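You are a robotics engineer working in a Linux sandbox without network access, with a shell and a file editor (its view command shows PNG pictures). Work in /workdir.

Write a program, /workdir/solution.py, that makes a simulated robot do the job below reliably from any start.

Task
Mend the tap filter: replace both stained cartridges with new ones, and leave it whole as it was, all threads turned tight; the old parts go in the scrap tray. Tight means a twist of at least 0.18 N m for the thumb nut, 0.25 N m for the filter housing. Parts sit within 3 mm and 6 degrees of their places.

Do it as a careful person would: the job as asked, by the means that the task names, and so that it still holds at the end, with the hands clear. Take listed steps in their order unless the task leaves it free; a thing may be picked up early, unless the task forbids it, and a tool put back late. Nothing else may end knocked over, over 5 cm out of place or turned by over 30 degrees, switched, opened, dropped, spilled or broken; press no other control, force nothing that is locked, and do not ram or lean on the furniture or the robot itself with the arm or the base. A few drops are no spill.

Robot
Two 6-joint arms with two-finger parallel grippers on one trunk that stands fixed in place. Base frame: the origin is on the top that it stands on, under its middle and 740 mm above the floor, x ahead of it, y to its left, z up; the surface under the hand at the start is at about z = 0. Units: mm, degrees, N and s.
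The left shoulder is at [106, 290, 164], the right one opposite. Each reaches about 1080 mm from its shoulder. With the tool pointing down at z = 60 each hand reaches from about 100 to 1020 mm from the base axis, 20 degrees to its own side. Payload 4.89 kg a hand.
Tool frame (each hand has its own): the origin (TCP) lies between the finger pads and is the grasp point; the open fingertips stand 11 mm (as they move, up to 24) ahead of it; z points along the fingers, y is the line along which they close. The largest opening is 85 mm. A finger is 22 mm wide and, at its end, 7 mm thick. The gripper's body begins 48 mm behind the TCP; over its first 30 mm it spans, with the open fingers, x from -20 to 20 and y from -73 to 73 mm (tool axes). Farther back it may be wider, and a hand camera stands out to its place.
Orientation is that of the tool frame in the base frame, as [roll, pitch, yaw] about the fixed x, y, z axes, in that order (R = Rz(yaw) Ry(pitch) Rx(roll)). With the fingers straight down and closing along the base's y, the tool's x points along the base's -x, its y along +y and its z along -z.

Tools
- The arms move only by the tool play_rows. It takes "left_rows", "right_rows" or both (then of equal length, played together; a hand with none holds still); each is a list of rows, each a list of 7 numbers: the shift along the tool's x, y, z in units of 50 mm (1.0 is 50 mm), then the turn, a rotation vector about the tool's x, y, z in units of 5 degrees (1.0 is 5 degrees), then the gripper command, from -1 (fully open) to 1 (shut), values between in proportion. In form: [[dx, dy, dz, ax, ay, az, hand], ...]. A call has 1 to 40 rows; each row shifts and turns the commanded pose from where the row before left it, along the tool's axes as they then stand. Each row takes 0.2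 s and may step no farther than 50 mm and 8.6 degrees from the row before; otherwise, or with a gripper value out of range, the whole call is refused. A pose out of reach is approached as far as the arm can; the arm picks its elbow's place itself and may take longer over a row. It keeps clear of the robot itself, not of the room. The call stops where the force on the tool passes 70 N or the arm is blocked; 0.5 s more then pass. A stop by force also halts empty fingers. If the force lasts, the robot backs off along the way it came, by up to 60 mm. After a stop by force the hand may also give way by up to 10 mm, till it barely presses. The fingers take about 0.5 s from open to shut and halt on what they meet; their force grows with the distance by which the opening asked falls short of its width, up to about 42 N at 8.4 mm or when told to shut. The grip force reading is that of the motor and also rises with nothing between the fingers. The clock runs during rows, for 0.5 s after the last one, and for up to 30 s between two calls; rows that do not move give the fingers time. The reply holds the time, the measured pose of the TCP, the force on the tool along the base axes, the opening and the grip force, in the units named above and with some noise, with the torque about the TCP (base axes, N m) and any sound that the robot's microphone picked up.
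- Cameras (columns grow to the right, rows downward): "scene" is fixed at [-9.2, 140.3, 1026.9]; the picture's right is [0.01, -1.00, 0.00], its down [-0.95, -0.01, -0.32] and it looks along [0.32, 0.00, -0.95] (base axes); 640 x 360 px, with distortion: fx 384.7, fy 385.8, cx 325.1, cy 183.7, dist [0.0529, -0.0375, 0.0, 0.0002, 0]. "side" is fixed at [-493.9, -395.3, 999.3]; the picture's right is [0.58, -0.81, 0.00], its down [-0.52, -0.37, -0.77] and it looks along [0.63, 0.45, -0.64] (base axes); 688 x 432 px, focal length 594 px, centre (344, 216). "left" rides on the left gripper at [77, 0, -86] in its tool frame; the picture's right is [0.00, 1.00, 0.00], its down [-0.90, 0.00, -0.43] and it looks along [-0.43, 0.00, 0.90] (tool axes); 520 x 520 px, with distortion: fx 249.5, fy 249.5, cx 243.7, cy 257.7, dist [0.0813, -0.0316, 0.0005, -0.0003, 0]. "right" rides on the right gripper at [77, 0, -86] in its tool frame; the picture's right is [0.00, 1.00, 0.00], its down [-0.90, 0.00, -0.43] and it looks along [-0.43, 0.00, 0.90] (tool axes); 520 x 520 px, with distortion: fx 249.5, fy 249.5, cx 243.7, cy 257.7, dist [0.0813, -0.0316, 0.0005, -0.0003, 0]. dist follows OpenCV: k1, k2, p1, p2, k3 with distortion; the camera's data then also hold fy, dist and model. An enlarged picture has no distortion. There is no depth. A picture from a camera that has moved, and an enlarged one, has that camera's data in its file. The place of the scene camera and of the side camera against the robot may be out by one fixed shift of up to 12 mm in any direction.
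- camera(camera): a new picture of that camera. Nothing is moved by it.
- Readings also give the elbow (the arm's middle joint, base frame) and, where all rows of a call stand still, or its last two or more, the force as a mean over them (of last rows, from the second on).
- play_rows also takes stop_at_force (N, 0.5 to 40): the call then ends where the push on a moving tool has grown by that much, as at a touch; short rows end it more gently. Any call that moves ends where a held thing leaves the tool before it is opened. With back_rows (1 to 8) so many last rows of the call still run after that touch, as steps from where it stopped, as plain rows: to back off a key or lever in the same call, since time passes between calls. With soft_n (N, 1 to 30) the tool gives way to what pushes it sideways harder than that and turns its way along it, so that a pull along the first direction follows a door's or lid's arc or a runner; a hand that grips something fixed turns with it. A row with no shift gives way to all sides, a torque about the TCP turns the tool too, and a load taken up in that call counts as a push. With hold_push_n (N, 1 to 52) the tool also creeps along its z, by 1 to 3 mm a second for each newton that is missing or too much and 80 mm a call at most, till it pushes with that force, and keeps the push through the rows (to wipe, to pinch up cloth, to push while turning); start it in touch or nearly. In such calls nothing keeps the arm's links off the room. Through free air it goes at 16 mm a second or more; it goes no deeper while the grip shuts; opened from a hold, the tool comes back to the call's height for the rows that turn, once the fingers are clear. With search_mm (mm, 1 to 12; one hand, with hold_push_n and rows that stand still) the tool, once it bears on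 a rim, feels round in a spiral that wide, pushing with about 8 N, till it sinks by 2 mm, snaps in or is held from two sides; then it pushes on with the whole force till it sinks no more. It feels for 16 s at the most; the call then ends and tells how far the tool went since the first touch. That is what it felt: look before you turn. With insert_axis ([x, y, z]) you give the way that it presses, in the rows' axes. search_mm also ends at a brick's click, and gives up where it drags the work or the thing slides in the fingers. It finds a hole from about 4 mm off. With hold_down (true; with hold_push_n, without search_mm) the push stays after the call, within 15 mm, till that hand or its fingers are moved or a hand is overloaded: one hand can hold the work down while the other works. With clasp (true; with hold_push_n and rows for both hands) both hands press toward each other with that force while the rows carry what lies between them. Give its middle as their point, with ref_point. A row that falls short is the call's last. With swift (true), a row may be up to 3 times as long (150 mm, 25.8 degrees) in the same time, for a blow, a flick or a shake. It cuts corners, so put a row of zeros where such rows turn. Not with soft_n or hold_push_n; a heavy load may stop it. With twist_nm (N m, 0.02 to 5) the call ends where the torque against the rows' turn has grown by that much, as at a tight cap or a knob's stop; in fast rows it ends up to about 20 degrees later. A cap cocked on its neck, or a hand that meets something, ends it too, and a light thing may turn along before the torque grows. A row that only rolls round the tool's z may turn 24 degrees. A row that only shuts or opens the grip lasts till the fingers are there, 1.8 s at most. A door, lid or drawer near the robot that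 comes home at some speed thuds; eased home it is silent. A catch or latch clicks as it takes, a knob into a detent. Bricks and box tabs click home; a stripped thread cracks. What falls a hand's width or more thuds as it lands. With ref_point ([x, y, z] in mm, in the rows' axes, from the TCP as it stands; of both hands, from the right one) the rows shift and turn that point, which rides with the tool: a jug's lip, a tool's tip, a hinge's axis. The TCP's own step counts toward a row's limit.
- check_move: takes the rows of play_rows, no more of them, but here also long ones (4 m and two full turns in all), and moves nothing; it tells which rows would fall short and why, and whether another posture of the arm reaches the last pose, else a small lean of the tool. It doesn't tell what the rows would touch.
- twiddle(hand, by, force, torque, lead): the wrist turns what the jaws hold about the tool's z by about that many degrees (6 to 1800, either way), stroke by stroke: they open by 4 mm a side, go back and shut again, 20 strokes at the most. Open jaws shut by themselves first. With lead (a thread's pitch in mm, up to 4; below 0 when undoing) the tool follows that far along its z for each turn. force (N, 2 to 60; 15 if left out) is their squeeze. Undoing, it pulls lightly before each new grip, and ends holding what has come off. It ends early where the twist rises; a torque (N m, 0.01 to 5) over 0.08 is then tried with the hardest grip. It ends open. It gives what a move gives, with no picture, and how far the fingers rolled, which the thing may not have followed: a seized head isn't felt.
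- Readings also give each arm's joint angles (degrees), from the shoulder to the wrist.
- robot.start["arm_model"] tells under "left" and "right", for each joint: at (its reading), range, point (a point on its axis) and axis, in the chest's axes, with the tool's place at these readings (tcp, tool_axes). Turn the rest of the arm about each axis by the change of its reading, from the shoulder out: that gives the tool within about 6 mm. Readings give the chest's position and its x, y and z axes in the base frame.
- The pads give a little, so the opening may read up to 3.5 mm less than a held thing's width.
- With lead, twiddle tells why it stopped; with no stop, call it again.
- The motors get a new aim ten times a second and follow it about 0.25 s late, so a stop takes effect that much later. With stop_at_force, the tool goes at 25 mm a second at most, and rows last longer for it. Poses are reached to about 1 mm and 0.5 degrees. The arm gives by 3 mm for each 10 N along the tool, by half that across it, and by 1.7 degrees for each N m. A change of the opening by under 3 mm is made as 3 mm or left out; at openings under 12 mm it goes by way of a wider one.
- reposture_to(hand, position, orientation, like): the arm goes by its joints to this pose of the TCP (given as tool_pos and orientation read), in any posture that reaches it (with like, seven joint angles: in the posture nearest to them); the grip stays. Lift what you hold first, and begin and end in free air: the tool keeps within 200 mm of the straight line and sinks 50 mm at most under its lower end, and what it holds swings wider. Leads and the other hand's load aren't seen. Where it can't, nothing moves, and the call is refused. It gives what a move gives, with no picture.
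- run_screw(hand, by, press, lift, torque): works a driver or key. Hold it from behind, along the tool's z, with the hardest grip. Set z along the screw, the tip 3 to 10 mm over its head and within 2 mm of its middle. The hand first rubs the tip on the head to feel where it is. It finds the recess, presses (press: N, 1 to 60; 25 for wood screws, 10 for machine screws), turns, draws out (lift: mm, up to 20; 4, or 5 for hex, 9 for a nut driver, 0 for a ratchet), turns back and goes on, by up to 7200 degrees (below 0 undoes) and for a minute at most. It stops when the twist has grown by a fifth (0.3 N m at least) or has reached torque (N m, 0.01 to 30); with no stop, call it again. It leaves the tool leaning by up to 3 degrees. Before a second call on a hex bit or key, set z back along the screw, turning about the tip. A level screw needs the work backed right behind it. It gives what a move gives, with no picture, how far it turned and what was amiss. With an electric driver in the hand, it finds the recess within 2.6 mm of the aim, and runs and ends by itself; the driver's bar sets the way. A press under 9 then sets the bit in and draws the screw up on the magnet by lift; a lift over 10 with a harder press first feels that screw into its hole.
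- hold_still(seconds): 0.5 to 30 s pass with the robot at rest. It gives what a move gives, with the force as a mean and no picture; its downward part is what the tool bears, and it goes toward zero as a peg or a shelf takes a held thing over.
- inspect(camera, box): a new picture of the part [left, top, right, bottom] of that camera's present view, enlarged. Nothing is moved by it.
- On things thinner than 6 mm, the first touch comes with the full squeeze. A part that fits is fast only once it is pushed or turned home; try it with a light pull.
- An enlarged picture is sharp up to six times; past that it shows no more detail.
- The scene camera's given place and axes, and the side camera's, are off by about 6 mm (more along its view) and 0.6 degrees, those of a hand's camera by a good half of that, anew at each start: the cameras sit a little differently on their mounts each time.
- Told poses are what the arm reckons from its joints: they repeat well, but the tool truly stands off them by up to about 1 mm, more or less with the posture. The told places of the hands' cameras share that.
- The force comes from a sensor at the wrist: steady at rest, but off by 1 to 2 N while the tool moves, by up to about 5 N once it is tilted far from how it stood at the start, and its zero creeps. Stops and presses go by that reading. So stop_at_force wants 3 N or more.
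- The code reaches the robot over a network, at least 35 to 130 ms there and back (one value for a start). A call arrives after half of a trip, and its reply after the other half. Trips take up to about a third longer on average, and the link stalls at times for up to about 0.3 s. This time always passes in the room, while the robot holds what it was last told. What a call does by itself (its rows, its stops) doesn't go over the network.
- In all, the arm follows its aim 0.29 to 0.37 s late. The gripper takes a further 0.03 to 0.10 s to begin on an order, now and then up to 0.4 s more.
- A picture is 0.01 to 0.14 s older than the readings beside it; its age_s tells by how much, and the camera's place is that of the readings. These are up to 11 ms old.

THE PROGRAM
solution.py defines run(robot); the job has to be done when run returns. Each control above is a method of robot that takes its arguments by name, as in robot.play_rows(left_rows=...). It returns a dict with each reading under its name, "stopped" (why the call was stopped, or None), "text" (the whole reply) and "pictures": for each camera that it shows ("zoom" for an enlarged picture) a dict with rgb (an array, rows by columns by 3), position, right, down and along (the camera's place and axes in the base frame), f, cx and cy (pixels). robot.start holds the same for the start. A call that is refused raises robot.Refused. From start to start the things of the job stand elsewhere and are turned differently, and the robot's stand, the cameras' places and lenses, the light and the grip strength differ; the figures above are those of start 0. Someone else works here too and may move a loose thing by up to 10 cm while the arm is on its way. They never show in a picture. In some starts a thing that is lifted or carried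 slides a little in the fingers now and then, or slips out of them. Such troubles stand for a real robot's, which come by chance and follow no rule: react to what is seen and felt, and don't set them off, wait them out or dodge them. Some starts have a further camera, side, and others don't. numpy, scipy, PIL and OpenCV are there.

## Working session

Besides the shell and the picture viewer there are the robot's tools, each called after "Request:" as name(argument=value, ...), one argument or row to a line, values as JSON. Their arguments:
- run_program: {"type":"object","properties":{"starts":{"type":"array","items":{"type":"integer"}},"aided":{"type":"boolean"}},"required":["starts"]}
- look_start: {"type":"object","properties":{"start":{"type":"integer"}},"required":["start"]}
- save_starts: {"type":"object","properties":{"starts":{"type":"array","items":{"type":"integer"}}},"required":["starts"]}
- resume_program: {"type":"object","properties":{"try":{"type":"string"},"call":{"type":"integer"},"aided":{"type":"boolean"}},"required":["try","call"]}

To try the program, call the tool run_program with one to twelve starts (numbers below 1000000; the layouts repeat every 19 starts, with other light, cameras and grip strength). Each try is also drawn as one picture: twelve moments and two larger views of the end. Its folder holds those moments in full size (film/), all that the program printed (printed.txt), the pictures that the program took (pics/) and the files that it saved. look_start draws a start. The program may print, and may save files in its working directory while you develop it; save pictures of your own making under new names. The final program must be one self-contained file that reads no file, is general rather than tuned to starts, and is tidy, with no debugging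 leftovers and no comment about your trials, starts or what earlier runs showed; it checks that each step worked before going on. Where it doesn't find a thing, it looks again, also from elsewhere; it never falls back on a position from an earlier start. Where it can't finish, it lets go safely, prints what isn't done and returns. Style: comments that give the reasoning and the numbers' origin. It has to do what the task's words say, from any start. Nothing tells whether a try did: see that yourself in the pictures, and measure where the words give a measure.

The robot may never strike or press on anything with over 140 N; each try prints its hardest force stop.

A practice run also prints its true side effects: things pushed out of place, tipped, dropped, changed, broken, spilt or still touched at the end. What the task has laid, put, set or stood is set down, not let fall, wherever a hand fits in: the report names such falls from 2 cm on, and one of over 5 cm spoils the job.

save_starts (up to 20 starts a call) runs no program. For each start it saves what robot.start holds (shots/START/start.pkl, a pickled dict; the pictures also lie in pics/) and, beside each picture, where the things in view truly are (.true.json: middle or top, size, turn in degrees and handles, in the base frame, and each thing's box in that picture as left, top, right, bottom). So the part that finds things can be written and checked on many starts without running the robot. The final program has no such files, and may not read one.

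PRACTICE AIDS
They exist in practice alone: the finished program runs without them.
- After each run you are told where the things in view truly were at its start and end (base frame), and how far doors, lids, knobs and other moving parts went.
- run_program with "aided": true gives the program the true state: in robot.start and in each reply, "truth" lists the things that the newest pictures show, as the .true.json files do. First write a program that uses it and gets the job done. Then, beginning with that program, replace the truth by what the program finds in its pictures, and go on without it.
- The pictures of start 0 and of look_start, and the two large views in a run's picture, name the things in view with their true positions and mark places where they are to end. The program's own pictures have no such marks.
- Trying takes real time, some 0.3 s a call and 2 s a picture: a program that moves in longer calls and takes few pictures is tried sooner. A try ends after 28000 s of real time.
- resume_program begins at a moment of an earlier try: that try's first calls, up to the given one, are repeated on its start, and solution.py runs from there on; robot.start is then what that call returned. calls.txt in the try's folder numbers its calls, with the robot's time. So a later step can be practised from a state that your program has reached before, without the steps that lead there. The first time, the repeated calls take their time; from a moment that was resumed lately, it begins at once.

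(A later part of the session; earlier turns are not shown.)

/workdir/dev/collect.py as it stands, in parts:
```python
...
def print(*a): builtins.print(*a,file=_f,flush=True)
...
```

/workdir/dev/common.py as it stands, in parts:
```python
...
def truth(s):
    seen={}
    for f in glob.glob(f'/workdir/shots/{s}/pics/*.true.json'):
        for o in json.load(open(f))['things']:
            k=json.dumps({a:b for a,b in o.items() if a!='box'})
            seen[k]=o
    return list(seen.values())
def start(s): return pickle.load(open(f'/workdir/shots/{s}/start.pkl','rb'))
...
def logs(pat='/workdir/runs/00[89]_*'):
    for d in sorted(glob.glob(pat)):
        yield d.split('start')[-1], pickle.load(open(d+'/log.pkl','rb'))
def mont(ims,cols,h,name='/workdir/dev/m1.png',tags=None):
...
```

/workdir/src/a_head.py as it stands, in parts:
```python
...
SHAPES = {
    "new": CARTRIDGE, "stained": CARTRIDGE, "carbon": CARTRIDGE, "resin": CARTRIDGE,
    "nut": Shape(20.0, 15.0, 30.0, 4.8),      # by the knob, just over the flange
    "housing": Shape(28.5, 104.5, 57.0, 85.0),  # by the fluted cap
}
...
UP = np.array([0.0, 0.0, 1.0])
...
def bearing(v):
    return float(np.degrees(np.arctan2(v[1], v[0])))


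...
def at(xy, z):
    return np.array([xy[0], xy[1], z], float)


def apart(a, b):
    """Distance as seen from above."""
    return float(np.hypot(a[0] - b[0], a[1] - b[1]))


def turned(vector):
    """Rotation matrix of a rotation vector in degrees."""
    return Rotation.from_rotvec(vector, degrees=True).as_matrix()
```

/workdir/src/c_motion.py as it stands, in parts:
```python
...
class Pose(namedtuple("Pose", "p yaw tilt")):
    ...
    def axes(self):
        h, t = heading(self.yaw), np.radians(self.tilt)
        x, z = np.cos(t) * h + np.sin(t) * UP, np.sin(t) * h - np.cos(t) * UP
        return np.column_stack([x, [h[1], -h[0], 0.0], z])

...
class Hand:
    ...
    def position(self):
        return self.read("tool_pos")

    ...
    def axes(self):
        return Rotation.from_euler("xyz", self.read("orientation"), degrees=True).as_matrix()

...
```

View /workdir/dev/m1.png

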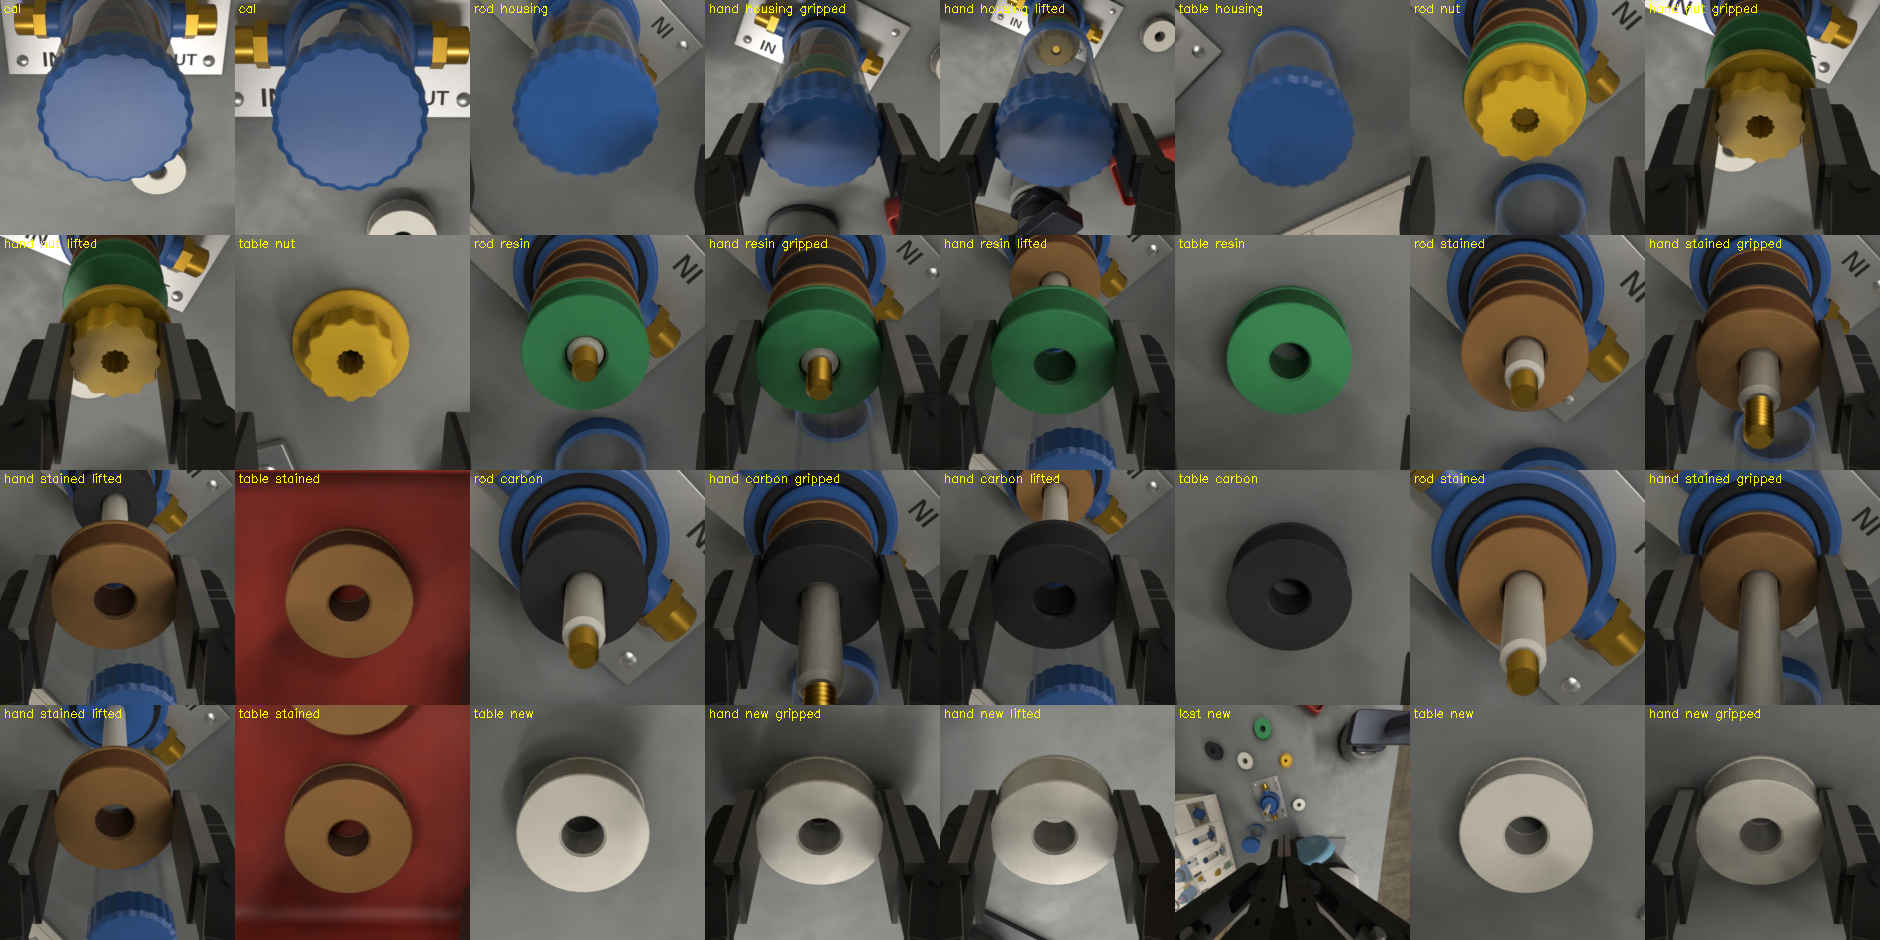

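Request:
save_starts(
  starts=[20,21,22,23,24,25,26,27,28,29,30,31,32,33,34,35,36,37,38,39],
)

```text
shots/20: start.pkl, pics/000_scene.true.json, pics/000_right.true.json, pics/000_left.true.json, pics/000_side.true.json
shots/21: start.pkl, pics/000_scene.true.json, pics/000_right.true.json, pics/000_left.true.json, pics/000_side.true.json
shots/22: start.pkl, pics/000_scene.true.json, pics/000_right.true.json, pics/000_left.true.json, pics/000_side.true.json
shots/23: start.pkl, pics/000_scene.true.json, pics/000_right.true.json, pics/000_left.true.json, pics/000_side.true.json
shots/24: start.pkl, pics/000_scene.true.json, pics/000_right.true.json, pics/000_left.true.json, pics/000_side.true.json
shots/25: start.pkl, pics/000_scene.true.json, pics/000_right.true.json, pics/000_left.true.json, pics/000_side.true.json
shots/26: start.pkl, pics/000_scene.true.json, pics/000_right.true.json, pics/000_left.true.json, pics/000_side.true.json
shots/27: start.pkl, pics/000_scene.true.json, pics/000_right.true.json, pics/000_left.true.json, pics/000_side.true.json
shots/28: start.pkl, pics/000_scene.true.json, pics/000_right.true.json, pics/000_left.true.json, pics/000_side.true.json
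shots/29: start.pkl, pics/000_scene.true.json, pics/000_right.true.json, pics/000_left.true.json, pics/000_side.true.json
shots/30: start.pkl, pics/000_scene.true.json, pics/000_right.true.json, pics/000_left.true.json, pics/000_side.true.json
shots/31: start.pkl, pics/000_scene.true.json, pics/000_right.true.json, pics/000_left.true.json, pics/000_side.true.json
shots/32: start.pkl, pics/000_scene.true.json, pics/000_right.true.json, pics/000_left.true.json, pics/000_side.true.json
shots/33: start.pkl, pics/000_scene.true.json, pics/000_right.true.json, pics/000_left.true.json, pics/000_side.true.json
shots/34: start.pkl, pics/000_scene.true.json, pics/000_right.true.json, pics/000_left.true.json, pics/000_side.true.json
shots/35: start.pkl, pics/000_scene.true.json, pics/000_right.true.json, pics/000_left.true.json, pics/000_side.true.json
shots/36: start.pkl, pics/000_scene.true.json, pics/000_right.true.json, pics/000_left.true.json, pics/000_side.true.json
shots/37: start.pkl, pics/000_scene.true.json, pics/000_right.true.json, pics/000_left.true.json, pics/000_side.true.json
shots/38: start.pkl, pics/000_scene.true.json, pics/000_right.true.json, pics/000_left.true.json, pics/000_side.true.json
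shots/39: start.pkl, pics/000_scene.true.json, pics/000_right.true.json, pics/000_left.true.json, pics/000_side.true.json
```

Request:
save_starts(
  starts=[41,42,44,49,50,51,53,54,70,89,108,127,60,61,63,68,72,73,79,80],
)

```text
shots/41: start.pkl, pics/000_scene.true.json, pics/000_right.true.json, pics/000_left.true.json, pics/000_side.true.json
shots/42: start.pkl, pics/000_scene.true.json, pics/000_right.true.json, pics/000_left.true.json, pics/000_side.true.json
shots/44: start.pkl, pics/000_scene.true.json, pics/000_right.true.json, pics/000_left.true.json, pics/000_side.true.json
shots/49: start.pkl, pics/000_scene.true.json, pics/000_right.true.json, pics/000_left.true.json, pics/000_side.true.json
shots/50: start.pkl, pics/000_scene.true.json, pics/000_right.true.json, pics/000_left.true.json, pics/000_side.true.json
shots/51: start.pkl, pics/000_scene.true.json, pics/000_right.true.json, pics/000_left.true.json, pics/000_side.true.json
shots/53: start.pkl, pics/000_scene.true.json, pics/000_right.true.json, pics/000_left.true.json, pics/000_side.true.json
shots/54: start.pkl, pics/000_scene.true.json, pics/000_right.true.json, pics/000_left.true.json, pics/000_side.true.json
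shots/70: start.pkl, pics/000_scene.true.json, pics/000_right.true.json, pics/000_left.true.json, pics/000_side.true.json
shots/89: start.pkl, pics/000_scene.true.json, pics/000_right.true.json, pics/000_left.true.json, pics/000_side.true.json
shots/108: start.pkl, pics/000_scene.true.json, pics/000_right.true.json, pics/000_left.true.json, pics/000_side.true.json
shots/127: start.pkl, pics/000_scene.true.json, pics/000_right.true.json, pics/000_left.true.json, pics/000_side.true.json
shots/60: start.pkl, pics/000_scene.true.json, pics/000_right.true.json, pics/000_left.true.json, pics/000_side.true.json
shots/61: start.pkl, pics/000_scene.true.json, pics/000_right.true.json, pics/000_left.true.json, pics/000_side.true.json
shots/63: start.pkl, pics/000_scene.true.json, pics/000_right.true.json, pics/000_left.true.json, pics/000_side.true.json
shots/68: start.pkl, pics/000_scene.true.json, pics/000_right.true.json, pics/000_left.true.json, pics/000_side.true.json
shots/72: start.pkl, pics/000_scene.true.json, pics/000_right.true.json, pics/000_left.true.json, pics/000_side.true.json
shots/73: start.pkl, pics/000_scene.true.json, pics/000_right.true.json, pics/000_left.true.json, pics/000_side.true.json
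shots/79: start.pkl, pics/000_scene.true.json, pics/000_right.true.json, pics/000_left.true.json, pics/000_side.true.json
shots/80: start.pkl, pics/000_scene.true.json, pics/000_right.true.json, pics/000_left.true.json, pics/000_side.true.json
```

```bash
cd /workdir; cat > src/b_view.py <<'E'
# ---------------------------------------------------------------------------
# Seeing
# ---------------------------------------------------------------------------

class View:
    """A picture and its camera; mount corrects the camera's told place and axes."""

    def __init__(self, picture, mount=np.zeros(6)):
        self.rgb = picture["rgb"].astype(np.float32)
        told = np.column_stack([picture[k] for k in ("right", "down", "along")])
        self.position = picture["position"] + told @ mount[:3]
        self.axes = told @ turned(mount[3:])
        self.focal = np.array([picture["f"], picture.get("fy", picture["f"])])
        self.centre = np.array([picture["cx"], picture["cy"]])
        self.dist = picture.get("dist", np.zeros(5))

    def pixels(self, points):
        q = (np.asarray(points) - self.position) @ self.axes
        depth = np.maximum(q[..., 2], 1.0)
        x, y = q[..., 0] / depth, q[..., 1] / depth
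        k1, k2, p1, p2, k3 = self.dist
        r2 = np.minimum(x * x + y * y, 2.5)  # past the corners the polynomial folds back
        gain = 1 + r2 * (k1 + r2 * (k2 + r2 * k3))
        u = x * gain + 2 * p1 * x * y + p2 * (r2 + 2 * x * x)
        v = y * gain + 2 * p2 * x * y + p1 * (r2 + 2 * y * y)
        return np.clip(np.stack([u, v], -1) * self.focal + self.centre, -9000, 9000)

    def scale(self, points):
        """Pixels to the mm at these points."""
        return self.focal[0] / np.maximum((points - self.position) @ self.axes[:, 2], 1.0)

    def sample(self, points, image=None):
        """The picture (or a map of its size) at a 2-D array of points; 0 outside it."""
        return cv2.remap(self.rgb if image is None else image,
                         self.pixels(points).astype(np.float32), None, cv2.INTER_LINEAR)


def circle(centre, radius, count=48):
    angle = np.linspace(0, 2 * np.pi, count, endpoint=False)
    return centre + radius * np.column_stack([np.cos(angle), np.sin(angle), 0 * angle])


E
cat src/a_head.py src/b_view.py src/c_motion.py > dev/sol.py; cd dev; cat > t2.py <<'E'
from sol import *
from common import *
from collections import defaultdict
S=defaultdict(list); tabs=[]
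for s,L in logs():
    for e in L:
        if e['tag']!='wide': continue
        v=View(e['pic'])
        g=np.stack(np.meshgrid(np.arange(100,420,8.),np.arange(-250,250,8.),e['z0']),-1)[:,:,0]
        c=v.sample(g); px=v.pixels(g); ok=(c.sum(-1)>0)&(px[...,1]<290)
        if ok.sum()<200: continue
        W=np.median(c[ok],0); tabs.append(W)
        for o in e['truth']:
            if 'centre' not in o or o['name'] in('leaflet','bowl seal'): continue
            if o['foot_top_z'][0]>e['z0']+8 and o['name']!='filter housing': continue
            z=o['foot_top_z'][1] if o['name']!='scrap tray' else e['z0']+4
            p=circle(at(o['centre'],z),14 if 'nut' not in o['name'] else 10); q=v.pixels(p)
            if q.min()<10 or q[:,0].max()>510 or q[:,1].max()>285: continue
            S[o['name']].append(np.median(v.sample(p[None])[0],0)/W)
print('table',np.percentile(tabs,[0,50,100],axis=0).tolist())
for k,a in S.items():
    a=np.array(a,np.float32); hsv=cv2.cvtColor(a[None],cv2.COLOR_RGB2HSV)[0]; hsv[:,0]=(hsv[:,0]+60)%360-60
    print(k,len(a),[np.round(np.percentile(hsv[:,i].astype(float),[1,5,50,95,99]),2).tolist() for i in range(3)])
ims=[];tags=[]
import os
ss=sorted(int(x) for x in os.listdir('../shots'))
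print([s for s in ss if 'side' not in start(s)['pictures']])
ss=[s for s in ss if s>=20]
mont([start(s)['pictures']['scene']['rgb'] for s in ss],5,380,tags=[f'{s} L{s%19}' for s in ss])
for s in ss:
    if s%19==13: print([(o['centre'],o['yaw']) for o in truth(s) if o['name']=='leaflet'], start(s)['left_tool_pos'],start(s)['right_tool_pos'])
print(sorted(set(o['foot_top_z'][0] for s in ss for o in truth(s) if o['name']=='sediment cartridge')))
E
python3 t2.py
```

```text
table [[68.43017578125, 52.53125, 46.625], [98.11767578125, 95.810546875, 92.82666015625], [125.78125, 127.14453125, 125.734375]]
sediment cartridge 119 [[13.74, 18.29, 38.63, 89.98, 112.33], [0.01, 0.04, 0.08, 0.11, 0.14], [1.68, 1.71, 1.97, 2.2, 2.38]]
filter housing 54 [[211.41, 213.78, 216.25, 220.12, 221.57], [0.42, 0.43, 0.67, 0.69, 0.7], [1.14, 1.16, 1.3, 1.51, 1.57]]
scrap tray 31 [[-4.24, -0.96, 4.71, 7.91, 27.13], [0.26, 0.3, 0.67, 0.71, 0.72], [0.84, 0.88, 1.34, 1.53, 1.58]]
thumb nut 21 [[40.81, 40.82, 43.91, 46.43, 46.79], [0.63, 0.63, 0.76, 0.8, 0.81], [1.49, 1.55, 1.8, 2.12, 2.13]]
resin cartridge 17 [[134.18, 136.44, 140.74, 148.64, 162.86], [0.41, 0.41, 0.5, 0.58, 0.59], [1.07, 1.12, 1.26, 1.48, 1.95]]
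stained cartridge 23 [[31.18, 34.16, 51.08, 58.42, 85.37], [0.23, 0.25, 0.33, 0.53, 0.56], [0.89, 0.92, 1.09, 1.35, 1.54]]
carbon cartridge 12 [[-27.81, -27.09, 10.79, 237.23, 271.42], [0.01, 0.02, 0.04, 0.25, 0.35], [0.34, 0.36, 0.42, 0.61, 0.62]]
[]
[] [383.9, -58.4, 356.3] [516.8, -588.7, 332.6]
[] [386.6, -36.9, 367.3] [528.8, -514.1, 367.6]
[] [384.7, -57.8, 370.6] [431.0, -527.7, 347.8]
[] [560.5, -19.3, 351.8] [467.9, -639.5, 389.4]
[] [560.9, 12.5, 338.9] [420.3, -525.9, 318.5]
[] [560.5, -17.6, 354.6] [558.7, -553.6, 353.8]
[-10.0, -9.0, -8.0, -7.0, -6.0, -5.0, -4.0, -3.0, -2.0, -1.0, 0.0]
```

View /workdir/dev/m1.png

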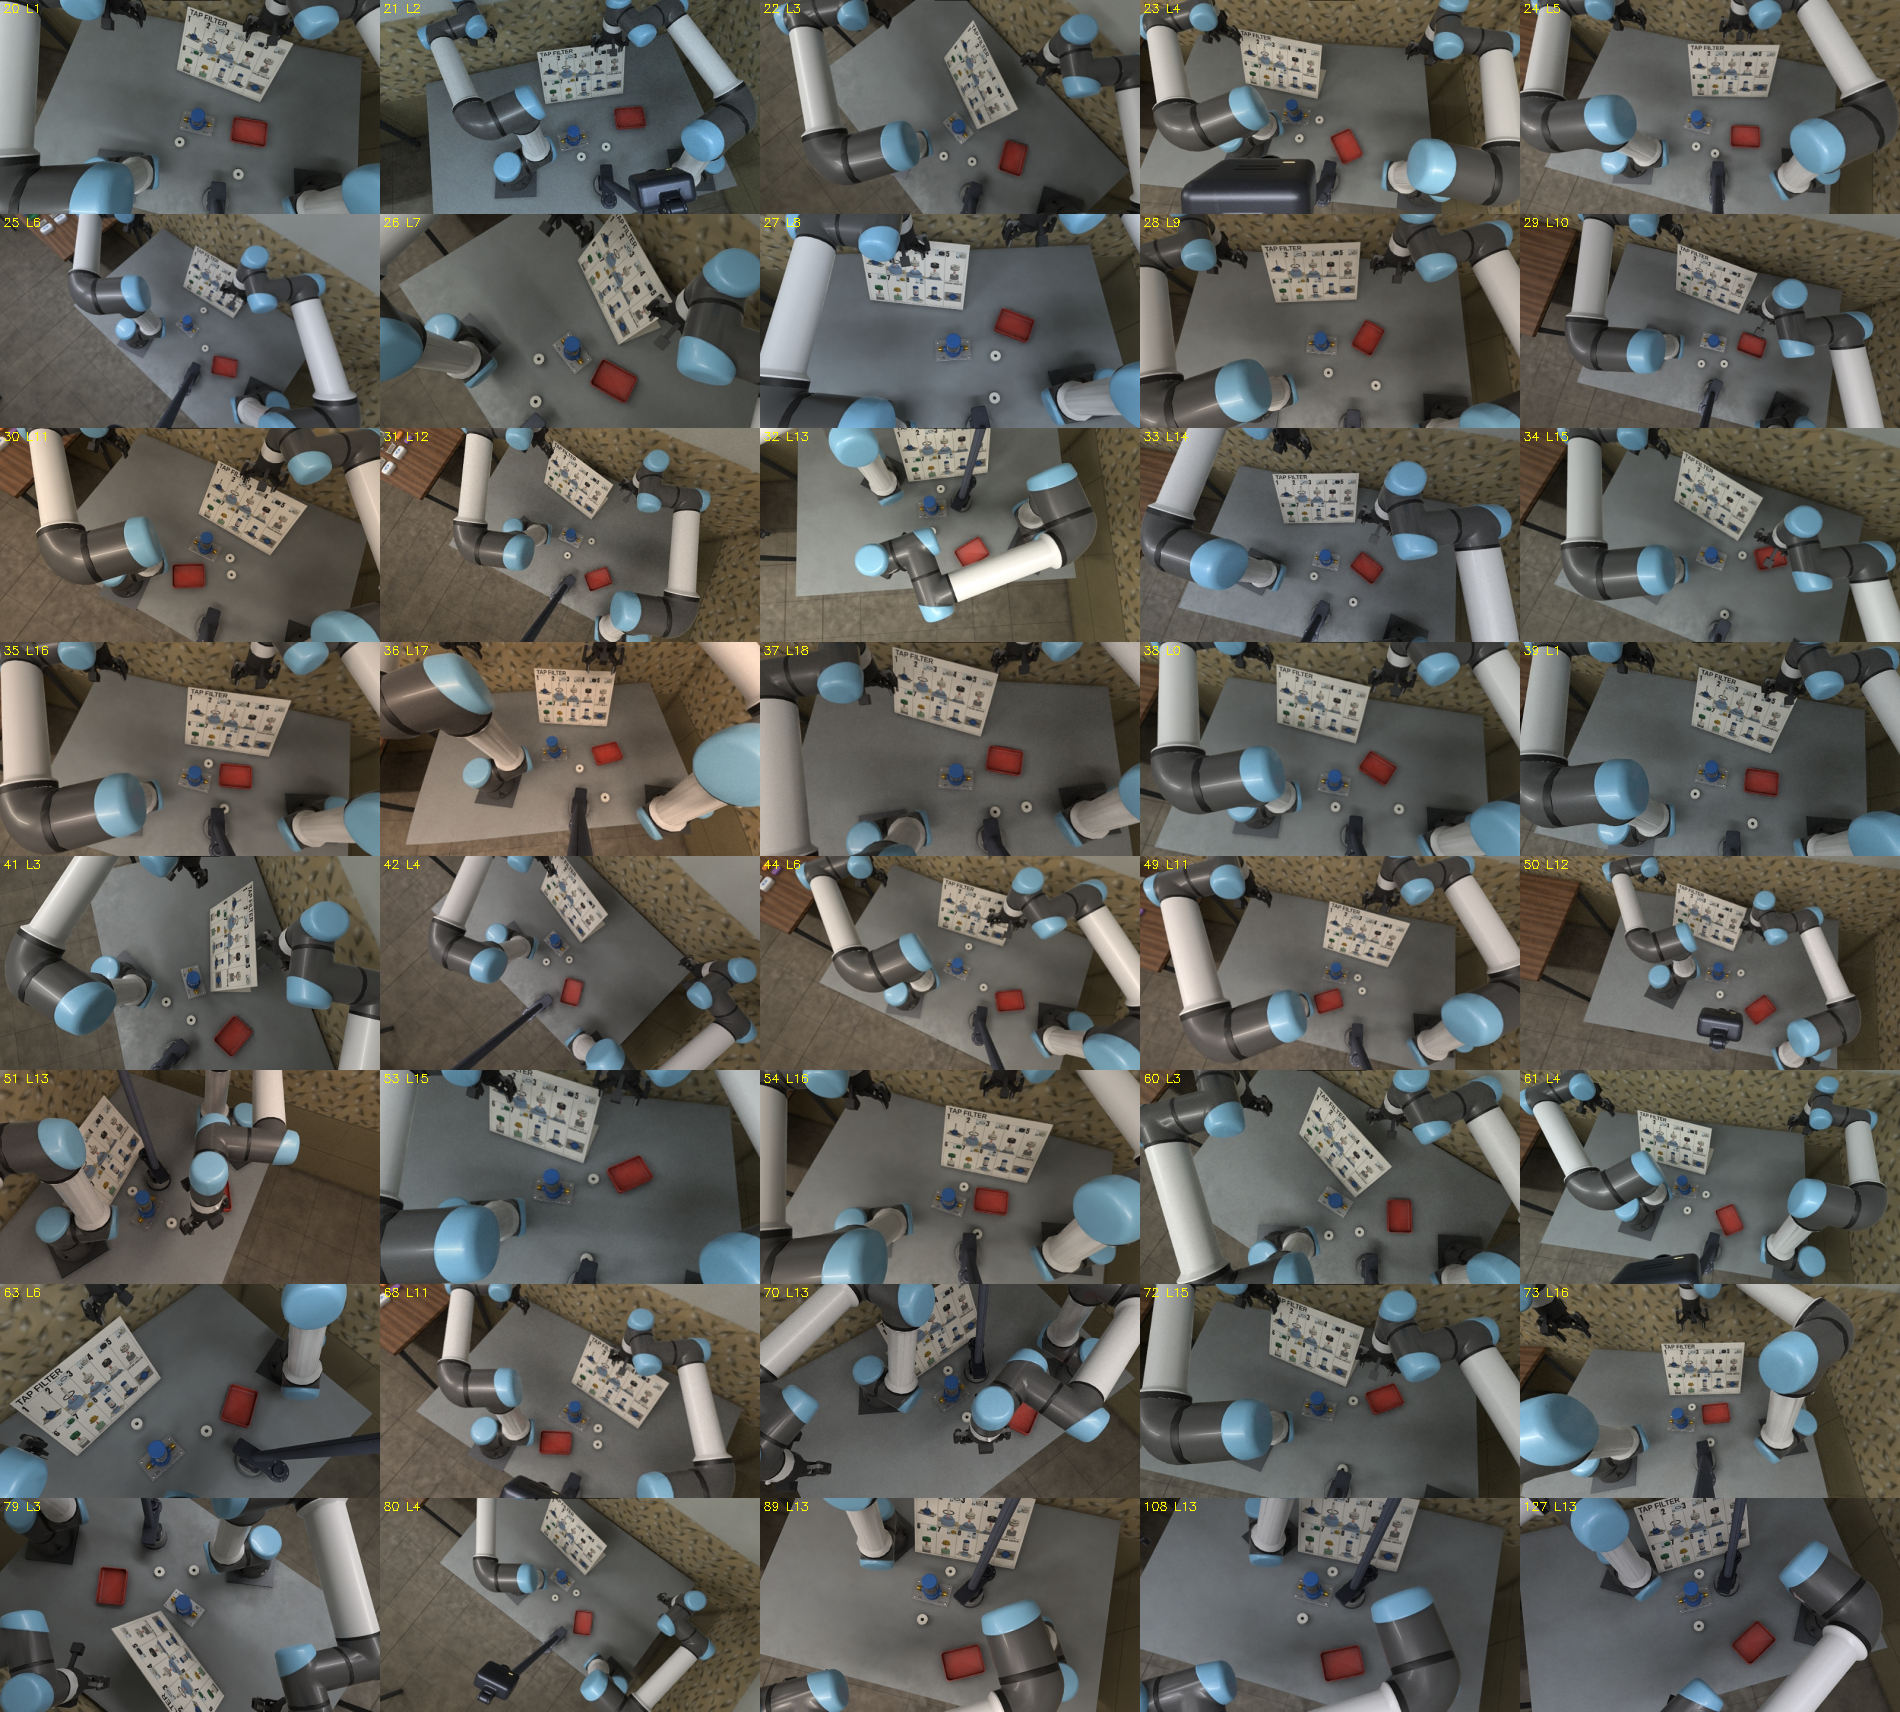

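```bash
cd /workdir; cat > src/b2_fit.py <<'E'
# The circular edges by which an upright part is measured: radius, height over its
# foot, number of flutes, and whether only the side that faces the camera shows.
Rim = namedtuple("Rim", "radius z flutes near_side")
CARTRIDGE_RIMS = [Rim(20.8, 16.8, 0, False), Rim(7.2, 16.8, 0, False), Rim(21.0, 0.5, 0, True)]
RIMS = {
    "nut": [Rim(14.8, 14.8, 12, False), Rim(4.2, 15.0, 0, False), Rim(20.0, 0.5, 0, True)],
    "housing": [Rim(27.8, 104.2, 24, False)],
}


def rim_points(view, kind, foot, held):
    """Points on a part's visible rims: outward direction, radius, height, flutes."""
    angles, rims = [], []
    toward = np.radians(bearing(view.position - foot))
    for rim in RIMS.get(kind, CARTRIDGE_RIMS):
        angle = np.linspace(0, 2 * np.pi, int(24 + 4 * rim.radius), endpoint=False)
        facing = np.cos(angle - toward)
        if rim.near_side:
            keep = facing * apart(view.position, foot) > rim.radius + 18.0
        else:
            keep = np.ones(len(angle), bool)
        if held:  # the fingers hide what is next to them
            sideways = np.cos(angle - np.radians(bearing(view.axes[:, 0]))) * rim.radius
            keep &= np.abs(sideways) < SHAPES[kind].width / 2 - 2.5
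        angles += list(angle[keep])
        rims += [rim[:3]] * int(keep.sum())
    angles = np.array(angles)
    return (np.column_stack([np.cos(angles), np.sin(angles), 0 * angles]), *np.array(rims).T)


def fit_rims(view, kind, foot, ways, reach, held=False):
    """Shift an upright part until its rims lie on the picture's edges.

    It may move by up to reach from foot along each of the directions in ways.
    Gives its foot and the share of its rims that lies on an edge.
    """
    ways = np.array(ways, float)
    out, radius, z, flutes = rim_points(view, kind, foot, held)
    model = out * radius[:, None] + UP * z[:, None]
    per_mm = float(view.scale(foot + UP * SHAPES[kind].height))
    tone = np.log(view.rgb + 20.0)  # so that edges on the black cartridge count too

    # Coarsely: the shift, in steps of 1 mm, with most contrast across the rims.
    soft = cv2.GaussianBlur(tone, (0, 0), max(0.8, 0.35 * per_mm))
    ticks = np.arange(-reach, reach + 0.5)
    shifts = np.stack(np.meshgrid(*[ticks] * len(ways)), -1).reshape(-1, len(ways))
    points = foot + (shifts @ ways)[:, None] + model
    step = view.sample(points + out, soft) - view.sample(points - out, soft)
    shift = shifts[np.tanh(np.linalg.norm(step, axis=-1) / 0.3).mean(1).argmax()]

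    # Finely: the sharpest edge next to each rim point, then least squares. Flutes
    # are a ripple on the radius, whose two phases are fitted along.
    sharp = cv2.GaussianBlur(tone, (0, 0), max(0.8, 0.2 * per_mm))
    guess = np.r_[shift, 0.0, 0.0]
    for span in (2.2, 1.5):
        offsets = np.arange(-span, span + 0.01, 0.1)
        centre = foot + guess[:-2] @ ways
        lines = (centre + model)[:, None] + out[:, None] * offsets[:, None]
        nudge = 0.25 * out[:, None]
        slope = np.linalg.norm(
            view.sample(lines + nudge, sharp) - view.sample(lines - nudge, sharp), axis=-1)
        best = slope.argmax(1)
        weight = np.tanh(slope.max(1) / 0.08) * (best > 0) * (best < len(offsets) - 1)
        rays = lines[np.arange(len(best)), best] - view.position

        def misfit(g):
            middle = foot + g[:-2] @ ways
            length = (middle[2] + z - view.position[2]) / rays[:, 2]
            dx, dy, _ = (view.position + rays * length[:, None] - middle).T
            phase = flutes * np.arctan2(dy, dx)
            ripple = (flutes > 0) * (g[-2] * np.cos(phase) + g[-1] * np.sin(phase))
            return np.hypot(dx, dy) - radius - ripple

        guess = least_squares(lambda g: weight * misfit(g), guess,
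                              loss="soft_l1", f_scale=0.25).x
    fit_rims.dbg = misfit(guess), radius, z, weight, guess  # DEV
    return foot + guess[:-2] @ ways, float(np.mean(weight * (np.abs(misfit(guess)) < 0.6)))


LEVEL = np.eye(3)[:2]


def calibrate(pictures, centres, cap):
    """The hand camera's mount and the cap's middle, from pictures of the cap.

    centres holds the pixel of the cap's middle in each picture; its height, in cap,
    is known by touch. The mount is held near its told place by the stated scatter.
    """
    cameras = [dict(picture, rgb=picture["rgb"][:1, :1]) for picture in pictures]

    def misfit(g):
        point, errors = at(g[6:], cap[2]), [g[:3] / 3.5, g[3:6] / 0.35]
        for camera, centre in zip(cameras, centres):
            view = View(camera, g[:6])
            errors.append((view.pixels(point) - centre) / view.scale(point) / 0.2)
        return np.concatenate(errors)

    fit = least_squares(misfit, np.r_[np.zeros(6), cap[:2]], loss="soft_l1", f_scale=2.0)
    return fit.x[:6], at(fit.x[6:], cap[2]), 0.2 * float(np.sqrt(np.mean(fit.fun[6:] ** 2)))


E
cat src/a_head.py src/b_view.py src/b2_fit.py src/c_motion.py > dev/sol.py; cd dev; cat > t3.py <<'E'
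from sol import *
from common import *
from collections import defaultdict
import time
np.set_printoptions(precision=2,suppress=True,linewidth=170)
NAME=dict(new='sediment cartridge',stained='stained cartridge',carbon='carbon cartridge',resin='resin cartridge',nut='thumb nut',housing='filter housing')
E=defaultdict(list); RES=defaultdict(list); M={}
for s,L in logs():
    C=[e for e in L if e['tag']=='cal']; z0=C[0]['z0']
    c=at([o for o in C[0]['truth'] if o['name']=='filter housing'][0]['centre'],z0+40)
    cs=[];q=[]
    for e in C:
        v=View(e['pic']); f,k=fit_rims(v,'housing',c,LEVEL,12); cs.append(v.pixels(f+UP*104.5)); q.append(k)
    m,cap,err=calibrate([e['pic'] for e in C],cs,c+UP*104.5); M[s]=m
    print(s,m,cap[:2]-c[:2],round(err,2),np.array(q))
    for e in L:
        t=e['tag'].split()
        if t[0] not in('hand','table','rod'): continue
        os=[o for o in e['truth'] if o['name']==NAME[t[1]]]
        if not os: continue
        o=min(os,key=lambda o:np.linalg.norm(o['centre']-e['p'])); ft=np.array(o['centre'])-UP*SHAPES[t[1]].height/2
        if apart(ft,e['p'])>5 or (t[0]=='hand' and e['w']<20): continue
        if t[0]=='table': ft[2]=z0+(4 if t[1]=='stained' else 0)
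        if t[0]=='rod': ft[:2]=cap[:2]
        v=View(e['pic'],m)
        f,k=fit_rims(v,t[1],ft+[3,-2,0],LEVEL,7,t[0]=='hand')
        r,rad,z,w,g=fit_rims.dbg
        for R in set(rad): RES[t[0],t[1],R].append(np.median(r[rad==R]))
        f3,k3=fit_rims(v,t[1],f,np.eye(3),0,t[0]=='hand')
        E[t[0],t[1]].append(np.r_[((f-ft)@e['R'])[:2],k,(f3-ft)@e['R']])
pickle.dump(M,open('mounts.pkl','wb'))
for k in sorted(E): a=np.array(E[k]); print(k,len(a),'mean',a.mean(0),'sd',a.std(0),'minq',round(a[:,2].min(),2), [(float(r[2]),round(float(np.mean(RES[r])),2)) for r in RES if r[:2]==k])
E
time python3 t3.py
```

```text
1 [ 1.72 -0.97 -0.03  0.08  0.16  0.05] [-0.46  0.8 ] 0.11 [0.89 0.86 0.89 0.8  0.91 0.94 0.96]
10 [-0.24  1.72  3.91 -0.19 -0.04 -0.03] [-0.22 -0.73] 0.47 [0.22 0.53 0.36 0.52 0.91 0.95 0.92]
12 [ 1.12  0.89 -3.46  0.31  0.03 -0.  ] [-0.  -0.1] 0.22 [0.53 0.49 0.55 0.61 0.8  0.94 0.86]
14 [ 3.54 -1.09  1.88  0.04 -0.02 -0.06] [-0.06  0.06] 0.4 [0.32 0.59 0.36 0.41 0.51 0.92 0.86]
17 [ 1.5   6.71 -4.64  0.26 -0.07 -0.05] [-0.04  0.65] 0.2 [0.44 0.47 0.47 0.5  0.7  0.65 0.66]
2 [ 0.81  4.85 -7.02  0.48 -0.13 -0.08] [ 0.12 -0.22] 0.33 [0.39 0.47 0.38 0.41 0.53 0.58 0.57]
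4 [-1.36 -0.14 -2.8   0.23 -0.06 -0.01] [-0.13  0.52] 0.12 [0.94 0.81 0.92 0.84 0.91 0.94 0.91]
5 [-5.69 -2.4   5.99 -0.1  -0.14  0.02] [ 0.66 -0.26] 0.26 [0.63 0.5  0.77 0.78 0.43 0.53 0.29]
7 [-1.85  3.72 -7.04  0.43  0.1   0.07] [0.1  0.58] 0.23 [0.45 0.46 0.51 0.51 0.66 0.84 0.65]
8 [ 0.35 -3.58  1.18  0.1  -0.07 -0.02] [-0.89 -0.25] 0.26 [0.63 0.44 0.76 0.79 0.57 0.48 0.42]
9 [ 1.32  3.71 -7.7   0.48 -0.09 -0.07] [-0.44 -0.08] 0.14 [0.38 0.44 0.43 0.37 0.6  0.58 0.59]
('hand', 'carbon') 30 mean [-1.3  -0.03  0.61  0.23 -0.01 -2.61] sd [1.62 0.4  0.11 1.6  0.41 1.31] minq 0.4 [(20.8, 0.76), (21.0, 0.17), (7.2, -0.28)]
('hand', 'housing') 31 mean [-0.97  0.07  0.65 -0.11  0.03 -0.84] sd [1.57 0.5  0.17 2.07 0.39 1.52] minq 0.28 [(27.8, 0.19)]
('hand', 'new') 66 mean [-1.35  0.21  0.65  0.24  0.13 -2.46] sd [1.57 0.43 0.11 1.62 0.42 1.37] minq 0.37 [(20.8, 0.67), (21.0, 0.09), (7.2, -0.26)]
('hand', 'nut') 30 mean [-1.63  0.09  0.79 -1.13  0.09 -0.64] sd [1.31 0.4  0.09 1.49 0.4  1.34] minq 0.64 [(4.2, 0.2), (20.0, 0.46), (14.8, -0.23)]
('hand', 'resin') 30 mean [-1.36  0.23  0.56  0.45  0.01 -2.7 ] sd [1.71 0.51 0.13 1.7  0.32 1.39] minq 0.31 [(20.8, 0.79), (21.0, 0.22), (7.2, -0.42)]
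('hand', 'stained') 60 mean [-1.39  0.06  0.48  0.45 -0.02 -2.76] sd [1.5  0.45 0.1  1.53 0.38 1.25] minq 0.29 [(20.8, 0.77), (21.0, 0.0), (7.2, -0.36)]
('rod', 'carbon') 10 mean [-0.78 -0.3   0.54  0.34 -0.29 -3.38] sd [0.71 0.37 0.08 0.77 0.38 1.3 ] minq 0.4 [(20.8, 0.45), (21.0, 0.09), (7.2, -0.73)]
('rod', 'housing') 11 mean [-0.2  -0.09  0.76  0.64 -0.09 -1.5 ] sd [1.37 0.17 0.16 1.24 0.14 1.29] minq 0.43 [(27.8, 0.3)]
('rod', 'nut') 10 mean [-0.87  0.04  0.84 -0.74  0.02 -0.2 ] sd [1.09 0.2  0.04 1.14 0.19 1.44] minq 0.78 [(4.2, 0.13), (20.0, 0.18), (14.8, -0.23)]
('rod', 'resin') 10 mean [-0.95  0.08  0.48  0.89 -0.05 -3.8 ] sd [0.92 0.15 0.18 1.11 0.16 1.3 ] minq 0.21 [(20.8, 0.55), (21.0, 0.52), (7.2, -0.75)]
('rod', 'stained') 20 mean [-0.59 -0.2   0.6   0.77 -0.23 -3.94] sd [0.8  0.3  0.12 0.96 0.34 1.36] minq 0.41 [(20.8, 0.54), (21.0, -0.01), (7.2, -0.45)]
('table', 'carbon') 10 mean [-0.53  0.2   0.77  0.68  0.14 -2.96] sd [1.1  0.34 0.12 1.08 0.37 1.01] minq 0.61 [(20.8, 0.58), (21.0, 0.07), (7.2, -0.28)]
('table', 'housing') 10 mean [-0.1   0.02  0.78  0.85  0.04 -1.88] sd [1.11 0.51 0.19 1.25 0.49 1.06] minq 0.25 [(27.8, 0.33)]
('table', 'new') 36 mean [-0.86  0.    0.82  0.31 -0.   -2.71] sd [1.21 0.41 0.13 1.29 0.41 1.09] minq 0.54 [(20.8, 0.51), (21.0, 0.01), (7.2, -0.41)]
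('table', 'nut') 10 mean [-1.15 -0.15  0.84 -1.97 -0.16  1.83] sd [1.09 0.51 0.09 1.28 0.49 1.4 ] minq 0.71 [(4.2, 0.12), (20.0, 0.01), (14.8, -0.35)]
('table', 'resin') 10 mean [-1.08 -0.03  0.67  0.04  0.   -2.07] sd [1.28 0.48 0.08 1.26 0.49 1.05] minq 0.55 [(20.8, 0.45), (21.0, -0.48), (7.2, -0.39)]
('table', 'stained') 20 mean [-1.12 -0.18  0.66 -0.37 -0.15 -1.36] sd [1.19 0.45 0.09 1.35 0.45 1.15] minq 0.5 [(20.8, 0.33), (21.0, -0.54), (7.2, -0.44)]
real	0m15.470s
user	0m15.156s
sys	0m0.484s
```

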